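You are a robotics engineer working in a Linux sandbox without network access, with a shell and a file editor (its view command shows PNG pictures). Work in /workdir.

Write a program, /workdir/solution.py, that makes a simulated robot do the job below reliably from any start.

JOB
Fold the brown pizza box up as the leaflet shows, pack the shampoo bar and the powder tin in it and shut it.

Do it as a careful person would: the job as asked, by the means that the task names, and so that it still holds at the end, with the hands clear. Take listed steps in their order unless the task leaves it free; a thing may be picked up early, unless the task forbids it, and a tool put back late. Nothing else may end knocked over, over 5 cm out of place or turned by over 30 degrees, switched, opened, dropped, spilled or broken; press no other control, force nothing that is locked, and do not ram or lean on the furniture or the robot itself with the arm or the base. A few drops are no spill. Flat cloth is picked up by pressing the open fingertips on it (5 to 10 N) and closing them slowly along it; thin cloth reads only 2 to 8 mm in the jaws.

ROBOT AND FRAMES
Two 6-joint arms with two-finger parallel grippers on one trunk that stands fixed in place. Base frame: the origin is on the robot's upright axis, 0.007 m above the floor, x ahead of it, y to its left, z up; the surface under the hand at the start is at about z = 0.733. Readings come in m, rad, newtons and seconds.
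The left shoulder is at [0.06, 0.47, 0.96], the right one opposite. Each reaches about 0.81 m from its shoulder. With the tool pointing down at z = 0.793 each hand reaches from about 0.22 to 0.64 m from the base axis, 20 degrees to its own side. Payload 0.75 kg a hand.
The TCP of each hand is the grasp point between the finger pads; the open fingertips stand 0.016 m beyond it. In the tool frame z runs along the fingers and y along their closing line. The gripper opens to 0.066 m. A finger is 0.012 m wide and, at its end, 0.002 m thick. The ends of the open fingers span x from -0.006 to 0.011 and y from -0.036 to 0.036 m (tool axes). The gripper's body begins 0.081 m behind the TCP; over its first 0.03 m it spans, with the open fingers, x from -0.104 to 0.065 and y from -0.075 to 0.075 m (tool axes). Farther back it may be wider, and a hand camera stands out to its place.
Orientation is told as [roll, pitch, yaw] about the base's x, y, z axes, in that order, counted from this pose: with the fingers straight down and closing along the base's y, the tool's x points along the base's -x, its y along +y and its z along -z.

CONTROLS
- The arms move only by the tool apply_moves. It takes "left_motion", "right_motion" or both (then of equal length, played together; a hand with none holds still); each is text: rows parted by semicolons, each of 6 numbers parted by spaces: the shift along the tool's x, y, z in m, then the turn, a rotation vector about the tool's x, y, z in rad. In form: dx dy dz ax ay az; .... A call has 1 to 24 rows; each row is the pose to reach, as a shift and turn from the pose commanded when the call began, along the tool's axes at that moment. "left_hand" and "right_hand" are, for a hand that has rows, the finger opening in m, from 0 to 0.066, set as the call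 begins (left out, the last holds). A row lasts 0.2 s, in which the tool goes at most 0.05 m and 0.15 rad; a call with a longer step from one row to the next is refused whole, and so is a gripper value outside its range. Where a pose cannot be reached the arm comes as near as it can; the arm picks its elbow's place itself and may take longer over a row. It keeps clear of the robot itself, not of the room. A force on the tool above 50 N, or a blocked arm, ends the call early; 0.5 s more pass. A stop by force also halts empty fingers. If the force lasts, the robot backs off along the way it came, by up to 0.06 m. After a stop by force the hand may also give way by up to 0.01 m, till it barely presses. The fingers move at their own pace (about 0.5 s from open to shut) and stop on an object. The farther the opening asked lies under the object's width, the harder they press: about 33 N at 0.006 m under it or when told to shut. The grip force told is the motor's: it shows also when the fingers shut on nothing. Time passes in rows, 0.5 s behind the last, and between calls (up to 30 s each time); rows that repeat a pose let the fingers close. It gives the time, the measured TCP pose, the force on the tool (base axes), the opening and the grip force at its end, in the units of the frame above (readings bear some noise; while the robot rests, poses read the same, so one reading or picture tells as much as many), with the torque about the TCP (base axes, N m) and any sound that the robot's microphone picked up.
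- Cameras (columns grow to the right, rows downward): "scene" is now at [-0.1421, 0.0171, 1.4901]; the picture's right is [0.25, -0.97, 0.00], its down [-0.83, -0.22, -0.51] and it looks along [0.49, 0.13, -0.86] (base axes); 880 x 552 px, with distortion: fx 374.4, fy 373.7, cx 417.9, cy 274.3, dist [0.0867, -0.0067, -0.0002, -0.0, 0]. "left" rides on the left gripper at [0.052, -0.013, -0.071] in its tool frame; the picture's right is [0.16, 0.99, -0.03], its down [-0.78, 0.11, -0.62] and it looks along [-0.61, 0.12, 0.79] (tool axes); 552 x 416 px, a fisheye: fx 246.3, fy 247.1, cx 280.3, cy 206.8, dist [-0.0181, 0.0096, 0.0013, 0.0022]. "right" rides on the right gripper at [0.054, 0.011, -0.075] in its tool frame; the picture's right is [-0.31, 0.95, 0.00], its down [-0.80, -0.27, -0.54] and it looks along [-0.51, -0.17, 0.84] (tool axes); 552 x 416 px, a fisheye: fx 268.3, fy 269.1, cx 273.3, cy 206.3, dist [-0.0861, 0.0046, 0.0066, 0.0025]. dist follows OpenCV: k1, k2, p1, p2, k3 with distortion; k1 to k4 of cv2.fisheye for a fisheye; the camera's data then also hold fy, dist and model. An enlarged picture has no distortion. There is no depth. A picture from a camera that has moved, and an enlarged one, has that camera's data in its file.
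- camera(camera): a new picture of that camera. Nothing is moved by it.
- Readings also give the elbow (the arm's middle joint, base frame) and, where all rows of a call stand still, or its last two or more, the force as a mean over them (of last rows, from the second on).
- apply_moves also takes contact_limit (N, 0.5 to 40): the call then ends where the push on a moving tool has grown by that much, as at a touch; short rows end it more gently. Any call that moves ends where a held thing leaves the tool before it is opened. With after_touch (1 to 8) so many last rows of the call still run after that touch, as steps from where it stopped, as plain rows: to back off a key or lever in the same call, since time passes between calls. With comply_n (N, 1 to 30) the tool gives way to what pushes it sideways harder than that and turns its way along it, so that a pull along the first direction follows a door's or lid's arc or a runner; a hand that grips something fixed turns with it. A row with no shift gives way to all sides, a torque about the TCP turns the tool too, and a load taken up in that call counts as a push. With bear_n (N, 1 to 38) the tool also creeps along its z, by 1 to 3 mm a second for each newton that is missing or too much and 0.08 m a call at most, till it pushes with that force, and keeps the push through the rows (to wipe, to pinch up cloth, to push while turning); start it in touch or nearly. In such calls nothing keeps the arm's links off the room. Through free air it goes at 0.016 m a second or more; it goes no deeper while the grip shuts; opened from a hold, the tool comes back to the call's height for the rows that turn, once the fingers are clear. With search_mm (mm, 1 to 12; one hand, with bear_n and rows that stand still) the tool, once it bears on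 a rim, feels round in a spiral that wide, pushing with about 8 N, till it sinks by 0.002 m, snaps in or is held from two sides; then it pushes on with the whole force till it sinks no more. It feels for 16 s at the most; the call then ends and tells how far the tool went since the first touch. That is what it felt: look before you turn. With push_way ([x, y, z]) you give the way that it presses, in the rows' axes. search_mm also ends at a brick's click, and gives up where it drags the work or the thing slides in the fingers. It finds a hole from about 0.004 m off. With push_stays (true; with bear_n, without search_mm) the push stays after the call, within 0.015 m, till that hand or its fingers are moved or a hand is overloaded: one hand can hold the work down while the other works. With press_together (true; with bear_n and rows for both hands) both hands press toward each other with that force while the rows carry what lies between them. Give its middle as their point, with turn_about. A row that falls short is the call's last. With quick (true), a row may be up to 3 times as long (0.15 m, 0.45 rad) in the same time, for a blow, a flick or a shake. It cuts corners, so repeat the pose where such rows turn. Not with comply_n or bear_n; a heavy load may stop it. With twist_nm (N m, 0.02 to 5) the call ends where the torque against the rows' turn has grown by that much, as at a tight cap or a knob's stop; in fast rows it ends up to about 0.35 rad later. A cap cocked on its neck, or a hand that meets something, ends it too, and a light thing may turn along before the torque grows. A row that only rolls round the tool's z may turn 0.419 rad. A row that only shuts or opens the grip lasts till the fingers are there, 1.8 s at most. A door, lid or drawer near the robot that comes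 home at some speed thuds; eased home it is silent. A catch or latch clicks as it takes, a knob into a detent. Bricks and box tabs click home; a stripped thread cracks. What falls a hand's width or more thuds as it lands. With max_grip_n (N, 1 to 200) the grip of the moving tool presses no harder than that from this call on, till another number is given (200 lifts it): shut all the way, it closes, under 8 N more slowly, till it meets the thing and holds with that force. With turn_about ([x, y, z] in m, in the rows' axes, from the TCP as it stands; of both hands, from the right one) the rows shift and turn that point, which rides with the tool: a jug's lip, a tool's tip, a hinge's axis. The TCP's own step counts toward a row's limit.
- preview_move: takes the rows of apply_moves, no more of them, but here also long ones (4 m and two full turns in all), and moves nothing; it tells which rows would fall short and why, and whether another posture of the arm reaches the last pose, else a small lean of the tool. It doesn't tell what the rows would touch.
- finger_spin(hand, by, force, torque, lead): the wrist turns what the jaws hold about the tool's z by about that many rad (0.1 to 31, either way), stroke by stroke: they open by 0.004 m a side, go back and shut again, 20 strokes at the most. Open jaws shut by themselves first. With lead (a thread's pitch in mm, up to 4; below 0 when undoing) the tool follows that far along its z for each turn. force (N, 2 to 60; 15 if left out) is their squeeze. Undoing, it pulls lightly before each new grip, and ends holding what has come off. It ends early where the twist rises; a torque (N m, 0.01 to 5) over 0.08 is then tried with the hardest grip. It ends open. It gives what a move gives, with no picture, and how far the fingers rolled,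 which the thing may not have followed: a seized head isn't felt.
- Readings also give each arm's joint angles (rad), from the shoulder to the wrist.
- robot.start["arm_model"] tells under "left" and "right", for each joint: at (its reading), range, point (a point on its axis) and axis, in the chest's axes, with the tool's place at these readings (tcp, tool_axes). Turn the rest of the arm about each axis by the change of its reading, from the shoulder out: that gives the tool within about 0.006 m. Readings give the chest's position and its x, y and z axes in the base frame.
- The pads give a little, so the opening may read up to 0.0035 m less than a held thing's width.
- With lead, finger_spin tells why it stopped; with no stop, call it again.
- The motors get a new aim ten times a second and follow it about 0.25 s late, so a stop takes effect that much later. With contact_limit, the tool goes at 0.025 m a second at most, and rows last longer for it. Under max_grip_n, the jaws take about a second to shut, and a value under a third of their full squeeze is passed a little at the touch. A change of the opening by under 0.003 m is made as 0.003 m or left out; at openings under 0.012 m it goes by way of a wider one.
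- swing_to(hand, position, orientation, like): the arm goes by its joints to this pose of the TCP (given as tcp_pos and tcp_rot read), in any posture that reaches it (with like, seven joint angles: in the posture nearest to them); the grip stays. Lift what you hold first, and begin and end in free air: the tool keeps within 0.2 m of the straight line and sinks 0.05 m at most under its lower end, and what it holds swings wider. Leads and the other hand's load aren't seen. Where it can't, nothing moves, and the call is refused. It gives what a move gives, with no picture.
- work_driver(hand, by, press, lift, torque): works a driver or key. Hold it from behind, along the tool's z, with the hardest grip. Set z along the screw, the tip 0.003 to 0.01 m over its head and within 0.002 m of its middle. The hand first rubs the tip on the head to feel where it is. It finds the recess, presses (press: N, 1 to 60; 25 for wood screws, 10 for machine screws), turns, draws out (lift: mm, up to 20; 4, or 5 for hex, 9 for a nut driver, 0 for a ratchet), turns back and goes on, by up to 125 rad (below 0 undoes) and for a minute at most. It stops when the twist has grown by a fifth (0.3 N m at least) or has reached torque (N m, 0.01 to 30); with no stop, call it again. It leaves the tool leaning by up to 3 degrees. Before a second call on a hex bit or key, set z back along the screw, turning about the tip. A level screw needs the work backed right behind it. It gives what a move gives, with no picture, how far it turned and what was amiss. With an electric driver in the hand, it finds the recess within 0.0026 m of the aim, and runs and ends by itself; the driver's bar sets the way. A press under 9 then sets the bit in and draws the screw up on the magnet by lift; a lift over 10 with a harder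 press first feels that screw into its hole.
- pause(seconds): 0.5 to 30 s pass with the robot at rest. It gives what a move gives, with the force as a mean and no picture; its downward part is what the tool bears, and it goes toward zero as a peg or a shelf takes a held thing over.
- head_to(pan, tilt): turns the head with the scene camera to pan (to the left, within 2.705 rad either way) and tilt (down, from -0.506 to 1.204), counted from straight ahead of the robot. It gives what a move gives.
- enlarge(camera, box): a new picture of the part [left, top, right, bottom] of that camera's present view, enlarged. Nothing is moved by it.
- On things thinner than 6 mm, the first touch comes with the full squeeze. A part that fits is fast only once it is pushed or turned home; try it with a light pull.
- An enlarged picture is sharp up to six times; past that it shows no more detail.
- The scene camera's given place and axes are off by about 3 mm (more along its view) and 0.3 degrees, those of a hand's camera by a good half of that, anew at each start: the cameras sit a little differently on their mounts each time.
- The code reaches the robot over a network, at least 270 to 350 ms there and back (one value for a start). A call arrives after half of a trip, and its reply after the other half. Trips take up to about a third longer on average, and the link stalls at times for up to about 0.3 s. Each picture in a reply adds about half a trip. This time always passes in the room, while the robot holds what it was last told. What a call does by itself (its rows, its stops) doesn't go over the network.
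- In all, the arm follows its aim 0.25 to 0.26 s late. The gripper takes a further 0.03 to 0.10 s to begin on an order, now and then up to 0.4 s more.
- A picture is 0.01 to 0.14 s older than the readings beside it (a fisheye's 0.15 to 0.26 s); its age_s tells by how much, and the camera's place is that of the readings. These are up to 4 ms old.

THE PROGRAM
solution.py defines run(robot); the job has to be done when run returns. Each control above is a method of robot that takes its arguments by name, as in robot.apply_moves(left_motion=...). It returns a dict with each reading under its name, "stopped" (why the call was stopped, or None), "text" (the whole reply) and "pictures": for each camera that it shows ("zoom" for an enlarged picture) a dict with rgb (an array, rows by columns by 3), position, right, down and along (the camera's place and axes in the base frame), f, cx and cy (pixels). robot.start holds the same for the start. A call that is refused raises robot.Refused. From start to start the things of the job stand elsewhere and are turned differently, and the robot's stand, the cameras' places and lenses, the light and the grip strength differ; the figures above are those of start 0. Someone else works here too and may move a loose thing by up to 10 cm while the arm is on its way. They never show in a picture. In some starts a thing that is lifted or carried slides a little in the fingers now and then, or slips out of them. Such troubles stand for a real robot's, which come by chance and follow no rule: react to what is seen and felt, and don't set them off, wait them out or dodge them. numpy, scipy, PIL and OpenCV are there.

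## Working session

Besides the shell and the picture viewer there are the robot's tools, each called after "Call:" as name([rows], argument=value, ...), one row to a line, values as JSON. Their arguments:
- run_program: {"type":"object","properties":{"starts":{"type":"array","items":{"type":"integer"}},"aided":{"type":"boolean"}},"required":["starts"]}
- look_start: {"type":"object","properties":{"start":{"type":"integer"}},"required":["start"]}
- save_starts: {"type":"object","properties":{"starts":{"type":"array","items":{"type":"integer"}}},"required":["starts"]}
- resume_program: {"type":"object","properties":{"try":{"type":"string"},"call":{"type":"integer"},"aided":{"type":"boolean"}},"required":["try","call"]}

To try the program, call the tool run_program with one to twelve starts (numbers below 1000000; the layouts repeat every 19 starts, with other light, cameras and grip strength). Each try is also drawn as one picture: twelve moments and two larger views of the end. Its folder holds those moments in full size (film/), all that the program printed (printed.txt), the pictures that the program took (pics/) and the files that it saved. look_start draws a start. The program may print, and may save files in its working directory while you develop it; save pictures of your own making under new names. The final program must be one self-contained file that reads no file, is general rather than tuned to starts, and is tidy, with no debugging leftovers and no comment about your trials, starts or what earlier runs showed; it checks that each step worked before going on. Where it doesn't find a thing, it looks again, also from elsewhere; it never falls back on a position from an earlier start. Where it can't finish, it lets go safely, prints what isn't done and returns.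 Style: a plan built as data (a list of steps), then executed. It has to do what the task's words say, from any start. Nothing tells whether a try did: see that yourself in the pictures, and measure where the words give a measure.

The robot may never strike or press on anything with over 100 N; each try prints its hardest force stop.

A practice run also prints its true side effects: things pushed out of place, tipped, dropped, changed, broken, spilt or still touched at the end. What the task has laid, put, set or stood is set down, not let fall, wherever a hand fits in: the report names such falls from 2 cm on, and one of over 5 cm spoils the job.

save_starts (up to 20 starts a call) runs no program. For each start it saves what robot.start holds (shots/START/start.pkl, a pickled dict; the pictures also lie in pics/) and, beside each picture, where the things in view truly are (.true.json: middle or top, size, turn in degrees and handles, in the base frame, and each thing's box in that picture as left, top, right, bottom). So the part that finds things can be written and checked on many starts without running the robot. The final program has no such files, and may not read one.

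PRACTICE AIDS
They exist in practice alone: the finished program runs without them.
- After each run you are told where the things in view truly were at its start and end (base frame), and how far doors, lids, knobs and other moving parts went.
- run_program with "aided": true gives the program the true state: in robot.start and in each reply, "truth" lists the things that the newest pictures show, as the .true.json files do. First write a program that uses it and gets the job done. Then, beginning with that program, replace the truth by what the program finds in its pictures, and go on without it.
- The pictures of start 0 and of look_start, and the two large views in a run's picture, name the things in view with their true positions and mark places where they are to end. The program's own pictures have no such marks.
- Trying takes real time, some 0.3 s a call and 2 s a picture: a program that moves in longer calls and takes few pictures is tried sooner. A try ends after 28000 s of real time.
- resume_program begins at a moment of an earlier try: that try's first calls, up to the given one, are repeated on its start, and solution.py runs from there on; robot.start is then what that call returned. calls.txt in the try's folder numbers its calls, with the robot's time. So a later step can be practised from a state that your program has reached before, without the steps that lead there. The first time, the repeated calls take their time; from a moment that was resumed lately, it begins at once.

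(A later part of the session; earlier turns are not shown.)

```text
start 8: the program ran to its end; ended at 897 s after 437 calls; force stops 0; side effects: none; picture: runs/067_start8/film.png
truly, at the start (base frame, m): brown pizza box middle [0.43, -0.122, 0.743], turned -145.0 degrees; shampoo bar middle [0.397, 0.113, 0.755], turned -121.0 degrees; brown pizza box inside top [0.431, -0.124, 0.744], turned -145.0 degrees; powder tin middle [0.334, 0.134, 0.756], turned -135.0 degrees; brown pizza box right side middle [0.343, -0.182, 0.743], turned to 0.0 degrees (shut 90.0, open 0.0); brown pizza box right back ear middle [0.4, -0.264, 0.743], turned to 0.0 degrees (shut 90.0, open 0.0); goods tray middle [0.376, 0.123, 0.747], turned 89.0 degrees; brown pizza box back wall middle [0.487, -0.205, 0.743], turned to -0.0 degrees (shut 90.0, open 0.0); brown pizza box right front ear middle [0.285, -0.098, 0.743], turned to -0.0 degrees (shut 90.0, open 0.0); brown pizza box inner wall middle [0.342, 0.006, 0.743], turned to -0.0 degrees (shut 90.0, open 0.0); brown pizza box front wall middle [0.373, -0.039, 0.743], turned to -0.0 degrees (shut 90.0, open 0.0); brown pizza box wall top middle [0.357, -0.017, 0.743], turned to -0.0 degrees (shut 90.0, open 0.0); brown pizza box right lid wing middle [0.465, -0.34, 0.743], turned to 0.0 degrees (shut 90.0, open 0.0); brown pizza box left front ear middle [0.459, 0.022, 0.743], turned to 0.0 degrees (shut 90.0, open 0.0); brown pizza box lid middle [0.541, -0.284, 0.743], turned to 0.0 degrees (shut 90.0, open 0.0); brown pizza box left side middle [0.517, -0.062, 0.743], turned to 0.0 degrees (shut 90.0, open 0.0)
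truly, at the end (base frame, m): brown pizza box middle [0.43, -0.248, 0.743], turned -155.0 degrees; shampoo bar middle [0.397, 0.113, 0.755], turned -121.0 degrees; brown pizza box inside top [0.431, -0.25, 0.744], turned -155.0 degrees; powder tin middle [0.334, 0.134, 0.756], turned -135.0 degrees; checked towel middle [0.399, 0.451, 0.768], its own corners [[0.342, 0.397, 0.746], [0.433, 0.359, 0.755], [0.458, 0.583, 0.775], [0.364, 0.387, 0.809]], 18% lying open; laundry tub middle [0.396, 0.422, 0.783], turned -58.0 degrees; brown pizza box right lid wing middle [0.428, -0.469, 0.743], turned to -0.0 degrees (shut 90.0, open 0.0); brown pizza box right back ear middle [0.409, -0.344, 0.771], turned to 80.3 degrees (shut 90.0, open 0.0); brown pizza box right side middle [0.352, -0.285, 0.766], turned to 78.7 degrees (shut 90.0, open 0.0); brown pizza box lid middle [0.513, -0.426, 0.743], turned to 0.0 degrees (shut 90.0, open 0.0); brown pizza box back wall middle [0.473, -0.34, 0.743], turned to -0.0 degrees (shut 90.0, open 0.0); brown pizza box lid flap middle [0.552, -0.509, 0.743], turned to 0.0 degrees (shut 90.0, open 0.0); brown pizza box left back ear middle [0.518, -0.293, 0.772], turned to 80.8 degrees (shut 90.0, open 0.0); brown pizza box right front ear middle [0.345, -0.202, 0.772], turned to 80.2 degrees (shut 90.0, open 0.0); brown pizza box left lid wing middle [0.601, -0.389, 0.743], turned to 0.0 degrees (shut 90.0, open 0.0); brown pizza box inner wall middle [0.378, -0.135, 0.804], turned to 1.4 degrees (shut 90.0, open 0.0)
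truly, parts that move: brown pizza box right side turns from 90 (shut) to 0 (open) degrees: 0 at the start, 0 to 143.8 on the way, 78.7 at the end; brown pizza box right back ear turns from 90 (shut) to 0 (open) degrees: 0 at the start, -20.8 to 153.7 on the way, 80.3 at the end; brown pizza box back wall turns from 90 (shut) to 0 (open) degrees: -0 at the start, -0.9 to 0.4 on the way, -0 at the end; brown pizza box right front ear turns from 90 (shut) to 0 (open) degrees: -0 at the start, -20.8 to 149.7 on the way, 80.2 at the end; brown pizza box inner wall turns from 90 (shut) to 0 (open) degrees: -0 at the start, -0 to 8.1 on the way, 1.4 at the end; brown pizza box front wall turns from 90 (shut) to 0 (open) degrees: -0 at the start, -2.9 to 90.8 on the way, 50.7 at the end; brown pizza box wall top turns from 90 (shut) to 0 (open) degrees: -0 at the start, -0 to 9.8 on the way, 1.2 at the end; brown pizza box right lid wing turns from 90 (shut) to 0 (open) degrees: 0 at the start, 0 to 0 on the way, -0 at the end
Trying to roll it over the ears and lock its tabs: the box is not to be made out.
Trying to roll it over the ears and lock its tabs: the box is not to be made out.
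Trying to roll it over the ears and lock its tabs: the box is not to be made out.
FAILED roll it over the ears and lock its tabs

start 10: the program ran to its end; ended at 1263 s after 606 calls; force stops 0; side effects: none; picture: runs/067_start10/film.png
truly, at the start (base frame, m): brown pizza box middle [0.449, -0.085, 0.748], turned 144.0 degrees; shampoo bar middle [0.378, 0.162, 0.76], turned -104.0 degrees; brown pizza box inside top [0.448, -0.086, 0.749], turned 144.0 degrees; powder tin middle [0.457, 0.185, 0.76], turned 168.0 degrees; goods tray middle [0.414, 0.156, 0.753], turned -82.0 degrees; brown pizza box right front ear middle [0.425, 0.06, 0.748], turned to -0.0 degrees (shut 90.0, open 0.0); brown pizza box right side middle [0.364, -0.022, 0.748], turned to -0.0 degrees (shut 90.0, open 0.0); brown pizza box inner wall middle [0.541, 0.04, 0.748], turned to 0.0 degrees (shut 90.0, open 0.0); brown pizza box right back ear middle [0.305, -0.103, 0.748], turned to 0.0 degrees (shut 90.0, open 0.0); brown pizza box wall top middle [0.525, 0.019, 0.748], turned to -0.0 degrees (shut 90.0, open 0.0); brown pizza box front wall middle [0.509, -0.003, 0.748], turned to -0.0 degrees (shut 90.0, open 0.0); brown pizza box right lid wing middle [0.254, -0.189, 0.748], turned to 0.0 degrees (shut 90.0, open 0.0); brown pizza box back wall middle [0.39, -0.166, 0.748], turned to -0.0 degrees (shut 90.0, open 0.0); brown pizza box lid middle [0.333, -0.243, 0.748], turned to 0.0 degrees (shut 90.0, open 0.0); brown pizza box lid flap middle [0.279, -0.316, 0.748], turned to 0.0 degrees (shut 90.0, open 0.0); brown pizza box left front ear middle [0.595, -0.064, 0.748], turned to -0.0 degrees (shut 90.0, open 0.0)
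truly, at the end (base frame, m): brown pizza box middle [0.366, -0.017, 0.748], turned -177.0 degrees; brown pizza box inside top [0.367, -0.019, 0.749], turned -177.0 degrees; powder tin middle [0.401, -0.027, 0.759], turned 97.0 degrees
truly, parts that move: brown pizza box right front ear turns from 90 (shut) to 0 (open) degrees: -0 at the start, -14.4 to 149.6 on the way, 89.6 at the end; brown pizza box right side turns from 90 (shut) to 0 (open) degrees: -0 at the start, -0 to 141.6 on the way, 89.8 at the end; brown pizza box inner wall turns from 90 (shut) to 0 (open) degrees: 0 at the start, 0 to 111.4 on the way, 84.2 at the end; brown pizza box right back ear turns from 90 (shut) to 0 (open) degrees: 0 at the start, -14.4 to 154.1 on the way, 89.4 at the end; brown pizza box wall top turns from 90 (shut) to 0 (open) degrees: -0 at the start, -0 to 97.1 on the way, 94.9 at the end; brown pizza box front wall turns from 90 (shut) to 0 (open) degrees: -0 at the start, -3.3 to 90.6 on the way, 89.4 at the end; brown pizza box right lid wing turns from 90 (shut) to 0 (open) degrees: 0 at the start, 0 to 164.6 on the way, 87.8 at the end; brown pizza box back wall turns from 90 (shut) to 0 (open) degrees: -0 at the start, -1.1 to 90.5 on the way, 87.5 at the end

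start 16: the program ran to its end; ended at 1514 s after 691 calls; force stops 0; side effects: none; picture: runs/067_start16/film.png
truly, at the start (base frame, m): brown pizza box middle [0.402, -0.064, 0.751], turned -156.0 degrees; shampoo bar middle [0.327, 0.215, 0.762], turned -5.0 degrees; brown pizza box inside top [0.402, -0.065, 0.752], turned -156.0 degrees; powder tin middle [0.401, 0.265, 0.763], turned 77.0 degrees; goods tray middle [0.349, 0.238, 0.755], turned -66.0 degrees; brown pizza box right side middle [0.305, -0.107, 0.751], turned to -0.0 degrees (shut 90.0, open 0.0); brown pizza box right front ear middle [0.263, -0.014, 0.751], turned to -0.0 degrees (shut 90.0, open 0.0); brown pizza box right back ear middle [0.347, -0.198, 0.751], turned to 0.0 degrees (shut 90.0, open 0.0); brown pizza box front wall middle [0.36, 0.028, 0.751], turned to -0.0 degrees (shut 90.0, open 0.0); brown pizza box back wall middle [0.443, -0.156, 0.751], turned to -0.0 degrees (shut 90.0, open 0.0); brown pizza box wall top middle [0.349, 0.053, 0.751], turned to -0.0 degrees (shut 90.0, open 0.0); brown pizza box inner wall middle [0.338, 0.078, 0.751], turned to 0.0 degrees (shut 90.0, open 0.0); brown pizza box left side middle [0.498, -0.02, 0.751], turned to -0.0 degrees (shut 90.0, open 0.0); brown pizza box left front ear middle [0.456, 0.073, 0.751], turned to -0.0 degrees (shut 90.0, open 0.0); brown pizza box left back ear middle [0.539, -0.112, 0.751], turned to 0.0 degrees (shut 90.0, open 0.0); brown pizza box right lid wing middle [0.397, -0.285, 0.751], turned to 0.0 degrees (shut 90.0, open 0.0)
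truly, at the end (base frame, m): brown pizza box middle [0.368, -0.051, 0.751], turned -175.0 degrees; shampoo bar middle [0.342, -0.063, 0.762], turned -86.0 degrees; brown pizza box inside top [0.369, -0.053, 0.752], turned -175.0 degrees; powder tin middle [0.407, -0.045, 0.763], turned 83.0 degrees; laundry tub middle [0.493, 0.529, 0.791], turned -76.0 degrees; checked towel middle [0.507, 0.557, 0.783], its own corners [[0.422, 0.519, 0.754], [0.506, 0.455, 0.762], [0.611, 0.678, 0.835], [0.441, 0.508, 0.816]], 18% lying open; goods tray middle [0.349, 0.238, 0.755], turned -66.0 degrees; brown pizza box lid flap middle [0.374, -0.117, 0.945], turned to -15.5 degrees (shut 90.0, open 0.0); brown pizza box lid middle [0.376, -0.137, 0.857], turned to 54.6 degrees (shut 90.0, open 0.0); brown pizza box right lid wing middle [0.296, -0.125, 0.855], turned to 85.3 degrees (shut 90.0, open 0.0)
truly, parts that move: brown pizza box right side turns from 90 (shut) to 0 (open) degrees: -0 at the start, -0 to 144.3 on the way, 89.8 at the end; brown pizza box right front ear turns from 90 (shut) to 0 (open) degrees: -0 at the start, -21.2 to 151.5 on the way, 89.6 at the end; brown pizza box right back ear turns from 90 (shut) to 0 (open) degrees: 0 at the start, -21.2 to 154.1 on the way, 88 at the end; brown pizza box front wall turns from 90 (shut) to 0 (open) degrees: -0 at the start, -2.5 to 90.7 on the way, 89.4 at the end; brown pizza box back wall turns from 90 (shut) to 0 (open) degrees: -0 at the start, -1 to 90.6 on the way, 65.8 at the end; brown pizza box wall top turns from 90 (shut) to 0 (open) degrees: -0 at the start, -0 to 98 on the way, 94.9 at the end; brown pizza box inner wall turns from 90 (shut) to 0 (open) degrees: 0 at the start, 0 to 102.4 on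 the way, 84.2 at the end; brown pizza box left side turns from 90 (shut) to 0 (open) degrees: -0 at the start, -0 to 134.7 on the way, 89.8 at the end
Trying to roll it over the ears and lock its tabs: the left hand did not get where it was sent.
Trying to shut the lid: the check did not pass.
Trying to shut the lid: the check did not pass.
Trying to shut the lid: the check did not pass.
FAILED shut the lid

start 17: the program ran to its end; ended at 1244 s after 597 calls; force stops 0; side effects: none; picture: runs/067_start17/film.png
truly, at the start (base frame, m): brown pizza box middle [0.448, -0.227, 0.737], turned -152.0 degrees; shampoo bar middle [0.377, 0.07, 0.75], turned -54.0 degrees; brown pizza box inside top [0.448, -0.229, 0.738], turned -152.0 degrees; powder tin middle [0.473, 0.06, 0.749], turned 175.0 degrees; brown pizza box right side middle [0.354, -0.276, 0.737], turned to -0.0 degrees (shut 90.0, open 0.0); brown pizza box right front ear middle [0.307, -0.186, 0.737], turned to -0.0 degrees (shut 90.0, open 0.0); brown pizza box front wall middle [0.401, -0.138, 0.737], turned to -0.0 degrees (shut 90.0, open 0.0); brown pizza box right back ear middle [0.401, -0.365, 0.737], turned to 0.0 degrees (shut 90.0, open 0.0); brown pizza box back wall middle [0.495, -0.316, 0.737], turned to -0.0 degrees (shut 90.0, open 0.0); brown pizza box wall top middle [0.388, -0.114, 0.737], turned to -0.0 degrees (shut 90.0, open 0.0); brown pizza box inner wall middle [0.375, -0.09, 0.737], turned to 0.0 degrees (shut 90.0, open 0.0); brown pizza box left side middle [0.541, -0.178, 0.737], turned to -0.0 degrees (shut 90.0, open 0.0); brown pizza box left front ear middle [0.493, -0.087, 0.737], turned to -0.0 degrees (shut 90.0, open 0.0);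 brown pizza box left back ear middle [0.588, -0.267, 0.737], turned to 0.0 degrees (shut 90.0, open 0.0); goods tray middle [0.421, 0.056, 0.741], turned -95.0 degrees; brown pizza box right lid wing middle [0.456, -0.448, 0.737], turned to 0.0 degrees (shut 90.0, open 0.0)
truly, at the end (base frame, m): brown pizza box middle [0.381, -0.112, 0.737], turned -180.0 degrees; shampoo bar middle [0.358, -0.101, 0.749], turned -90.0 degrees; brown pizza box inside top [0.381, -0.113, 0.738], turned -180.0 degrees; powder tin middle [0.417, -0.131, 0.748], turned 128.0 degrees; brown pizza box right back ear middle [0.327, -0.185, 0.761], turned to 89.4 degrees (shut 90.0, open 0.0); brown pizza box back wall middle [0.381, -0.189, 0.761], turned to 87.5 degrees (shut 90.0, open 0.0); brown pizza box left back ear middle [0.436, -0.185, 0.761], turned to 89.4 degrees (shut 90.0, open 0.0); checked towel middle [0.613, 0.347, 0.766], its own corners [[0.53, 0.32, 0.74], [0.596, 0.255, 0.752], [0.736, 0.432, 0.81], [0.549, 0.301, 0.779]], 18% lying open; laundry tub middle [0.594, 0.321, 0.78], turned -85.0 degrees
truly, parts that move: brown pizza box right side turns from 90 (shut) to 0 (open) degrees: -0 at the start, -0 to 143.8 on the way, 89.8 at the end; brown pizza box right front ear turns from 90 (shut) to 0 (open) degrees: -0 at the start, -20.9 to 149.4 on the way, 89.6 at the end; brown pizza box front wall turns from 90 (shut) to 0 (open) degrees: -0 at the start, -1.9 to 90.8 on the way, 89.4 at the end; brown pizza box right back ear turns from 90 (shut) to 0 (open) degrees: 0 at the start, -20.8 to 153.8 on the way, 89.4 at the end; brown pizza box back wall turns from 90 (shut) to 0 (open) degrees: -0 at the start, -1 to 90.5 on the way, 87.5 at the end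; brown pizza box wall top turns from 90 (shut) to 0 (open) degrees: -0 at the start, -0.1 to 97.3 on the way, 94.9 at the end; brown pizza box inner wall turns from 90 (shut) to 0 (open) degrees: 0 at the start, 0 to 108.2 on the way, 84.2 at the end; brown pizza box left side turns from 90 (shut) to 0 (open) degrees: -0 at the start, -0 to 135.5 on the way, 89.8 at the end

start 18: the program ran to its end; ended at 1287 s after 626 calls; force stops 0; side effects: none; picture: runs/067_start18/film.png
truly, at the start (base frame, m): brown pizza box middle [0.345, -0.057, 0.734], turned -154.0 degrees; shampoo bar middle [0.298, 0.353, 0.747], turned -17.0 degrees; brown pizza box inside top [0.346, -0.059, 0.736], turned -154.0 degrees; powder tin middle [0.415, 0.307, 0.747], turned 126.0 degrees; goods tray middle [0.35, 0.326, 0.739], turned -100.0 degrees; brown pizza box front wall middle [0.301, 0.034, 0.734], turned to -0.0 degrees (shut 90.0, open 0.0); brown pizza box wall top middle [0.289, 0.058, 0.734], turned to -0.0 degrees (shut 90.0, open 0.0); brown pizza box right front ear middle [0.206, -0.011, 0.734], turned to -0.0 degrees (shut 90.0, open 0.0); brown pizza box inner wall middle [0.278, 0.083, 0.734], turned to 0.0 degrees (shut 90.0, open 0.0); brown pizza box right side middle [0.25, -0.103, 0.734], turned to -0.0 degrees (shut 90.0, open 0.0); brown pizza box left front ear middle [0.395, 0.081, 0.734], turned to -0.0 degrees (shut 90.0, open 0.0); brown pizza box left side middle [0.44, -0.011, 0.734], turned to -0.0 degrees (shut 90.0, open 0.0); brown pizza box back wall middle [0.389, -0.148, 0.734], turned to -0.0 degrees (shut 90.0, open 0.0); brown pizza box right back ear middle [0.294, -0.193, 0.734], turned to 0.0 degrees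 (shut 90.0, open 0.0); laundry tub middle [0.483, 0.549, 0.774], turned -77.0 degrees; brown pizza box left back ear middle [0.484, -0.101, 0.734], turned to 0.0 degrees (shut 90.0, open 0.0)
truly, at the end (base frame, m): brown pizza box middle [0.366, -0.044, 0.734], turned -177.0 degrees; brown pizza box inside top [0.366, -0.046, 0.736], turned -177.0 degrees; powder tin middle [0.395, -0.053, 0.746], turned 99.0 degrees; laundry tub middle [0.483, 0.549, 0.774], turned -77.0 degrees; checked towel middle [0.5, 0.581, 0.764], its own corners [[0.415, 0.548, 0.737], [0.496, 0.474, 0.749], [0.605, 0.696, 0.824], [0.437, 0.527, 0.798]], 17% lying open; goods tray middle [0.35, 0.326, 0.739], turned -100.0 degrees
truly, parts that move: brown pizza box front wall turns from 90 (shut) to 0 (open) degrees: -0 at the start, -3.1 to 90.7 on the way, 89.4 at the end; brown pizza box wall top turns from 90 (shut) to 0 (open) degrees: -0 at the start, -0 to 97.1 on the way, 94.8 at the end; brown pizza box right front ear turns from 90 (shut) to 0 (open) degrees: -0 at the start, -5.1 to 150 on the way, 89.6 at the end; brown pizza box inner wall turns from 90 (shut) to 0 (open) degrees: 0 at the start, 0 to 107.6 on the way, 84.4 at the end; brown pizza box right side turns from 90 (shut) to 0 (open) degrees: -0 at the start, -0 to 137.4 on the way, 89.8 at the end; brown pizza box left front ear turns from 90 (shut) to 0 (open) degrees: -0 at the start, -3.3 to 151.5 on the way, 89.6 at the end; brown pizza box left side turns from 90 (shut) to 0 (open) degrees: -0 at the start, -0 to 135.3 on the way, 89.8 at the end; brown pizza box back wall turns from 90 (shut) to 0 (open) degrees: -0 at the start, -1.1 to 90.5 on the way, 87.5 at the end

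start 28: the program ran to its end; ended at 1407 s after 699 calls; force stops 0; side effects: none; picture: runs/067_start28/film.png
truly, at the start (base frame, m): brown pizza box middle [0.453, -0.006, 0.744], turned -168.0 degrees; shampoo bar middle [0.356, 0.249, 0.757], turned 20.0 degrees; brown pizza box inside top [0.453, -0.007, 0.746], turned -168.0 degrees; powder tin middle [0.446, 0.269, 0.757], turned 40.0 degrees; goods tray middle [0.402, 0.263, 0.749], turned -69.0 degrees; brown pizza box right side middle [0.35, -0.027, 0.744], turned to -0.0 degrees (shut 90.0, open 0.0); brown pizza box right back ear middle [0.37, -0.125, 0.744], turned to 0.0 degrees (shut 90.0, open 0.0); brown pizza box back wall middle [0.473, -0.104, 0.744], turned to -0.0 degrees (shut 90.0, open 0.0); brown pizza box right front ear middle [0.329, 0.073, 0.744], turned to -0.0 degrees (shut 90.0, open 0.0); brown pizza box inner wall middle [0.422, 0.146, 0.744], turned to 0.0 degrees (shut 90.0, open 0.0); brown pizza box right lid wing middle [0.4, -0.22, 0.744], turned to 0.0 degrees (shut 90.0, open 0.0); brown pizza box front wall middle [0.433, 0.093, 0.744], turned to -0.0 degrees (shut 90.0, open 0.0); brown pizza box wall top middle [0.427, 0.12, 0.744], turned to -0.0 degrees (shut 90.0, open 0.0); brown pizza box lid middle [0.493, -0.198, 0.744], turned to 0.0 degrees (shut 90.0, open 0.0); laundry tub middle [0.545, 0.524, 0.782], turned -78.0 degrees; brown pizza box left side middle [0.557, 0.016, 0.744], turned to -0.0 degrees (shut 90.0, open 0.0)
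truly, at the end (base frame, m): brown pizza box middle [0.374, -0.037, 0.744], turned -177.0 degrees; shampoo bar middle [0.35, -0.024, 0.756], turned 93.0 degrees; brown pizza box inside top [0.374, -0.039, 0.746], turned -177.0 degrees; powder tin middle [0.411, -0.05, 0.756], turned 29.0 degrees; brown pizza box lid flap middle [0.389, -0.299, 0.81], turned to 68.5 degrees (shut 90.0, open 0.0); laundry tub middle [0.545, 0.524, 0.782], turned -78.0 degrees; brown pizza box right lid wing middle [0.307, -0.232, 0.787], turned to 86.4 degrees (shut 90.0, open 0.0); checked towel middle [0.562, 0.553, 0.771], its own corners [[0.49, 0.516, 0.748], [0.558, 0.457, 0.765], [0.684, 0.642, 0.795], [0.505, 0.499, 0.792]], 19% lying open; goods tray middle [0.401, 0.263, 0.749], turned -69.0 degrees; brown pizza box lid middle [0.385, -0.23, 0.769], turned to 13.0 degrees (shut 90.0, open 0.0); brown pizza box left lid wing middle [0.463, -0.223, 0.787], turned to 88.1 degrees (shut 90.0, open 0.0)
truly, parts that move: brown pizza box right side turns from 90 (shut) to 0 (open) degrees: -0 at the start, -0 to 139.4 on the way, 83.4 at the end; brown pizza box right back ear turns from 90 (shut) to 0 (open) degrees: 0 at the start, -9.6 to 153.5 on the way, 80 at the end; brown pizza box back wall turns from 90 (shut) to 0 (open) degrees: -0 at the start, -1.5 to 90.6 on the way, 4.1 at the end; brown pizza box right front ear turns from 90 (shut) to 0 (open) degrees: -0 at the start, -9.6 to 149.2 on the way, 82.7 at the end; brown pizza box inner wall turns from 90 (shut) to 0 (open) degrees: 0 at the start, 0 to 113.7 on the way, 60.1 at the end; brown pizza box right lid wing turns from 90 (shut) to 0 (open) degrees: 0 at the start, 0 to 163.7 on the way, 86.4 at the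 end; brown pizza box front wall turns from 90 (shut) to 0 (open) degrees: -0 at the start, -2.7 to 90.7 on the way, 52 at the end; brown pizza box wall top turns from 90 (shut) to 0 (open) degrees: -0 at the start, -0.1 to 93.3 on the way, 51.4 at the end
Trying to roll it over the ears and lock its tabs: the left hand did not get where it was sent.
Trying to shut the lid: the box is not to be made out.
Trying to shut the lid: the box is not to be made out.
Trying to shut the lid: the box is not to be made out.
FAILED shut the lid
```

```bash
cd /workdir && ls && wc src/*.py && cat sm.sh lg.sh mk.py && ls runs | tail -15
```

```text
dev
dry.sh
ed.py
geo.py
lg.sh
mk.py
mk.sh
mont.py
pics
rect.py
runs
shots
show.sh
sm.sh
solution.py
src
start0
tab.py
v
  123   479  3719 src/10_geometry.py
  265  1505 13281 src/20_robot.py
  121   638  5484 src/30_box.py
  203  1234 10260 src/40_vision.py
   86   535  4314 src/45_goods_vision.py
  202   998  9234 src/50_job.py
  592  3185 26423 src/60_fold.py
  139   815  6633 src/70_pack.py
  109   477  4511 src/90_plan.py
 1840  9866 83859 total
# sm.sh NNN : last state line of each start of a run
for d in runs/$1_*; do echo "$(basename $d) $(grep '^S' $d/log.txt | tail -1 | cut -c1-170)"; done
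# lg.sh run from-pattern [n] : log lines without free-air moves
sed -n "/^S.*$2/,\$p" runs/$1/log.txt | grep -v "/hop:4\|/park:\|/travel:" | head -${3:-40} | sed 's/ like /~/; s/ cpu[0-9.]*$//; s/^\(m[0-9]*\) [a-z_]*:/\1 :/' | sed "s, r\[[^]]*\],,g" | cut -c1-${4:-135}
# python mk.py [until=..] [try=045_start4,045_start5 first=.. as=..] [extra=file]
import sys,glob,pickle
A=dict(a.split('=',1) for a in sys.argv[1:]); s=''.join(open(f).read() for f in sorted(glob.glob('/workdir/src/*.py'))); st={}
if 'final' not in A:
    for t in A['try'].split(',') if 'try' in A else []:
        t,_,own=t.partition(':')
        S=pickle.load(open(f"/workdir/runs/{t}/state.pkl",'rb')); first=[k for k in S if k.startswith(own or A['first'])][0]; b=pickle.loads(S[first])
        print(t,'resume at call',b[5]); st[round(b[3]['time_s'],1)]=(A.get('as',first),S[first])
    s+=open('/workdir/dev/tail.py').read()+(open(A['extra']).read() if 'extra' in A else '')+f"\nUNTIL={A.get('until')!r}\nSAVED={st!r}\n"+(f"PLAN=[s._replace(tries={A['tries']}) for s in PLAN]\n" if 'tries' in A else '')
open('/workdir/solution.py','w').write(s); compile(s,'s','exec')
064_start9
065_start9
066_start9
067_start0
067_start1
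067_start10
067_start16
067_start17
067_start18
067_start28
067_start3
067_start4
067_start5
067_start6
067_start8
```

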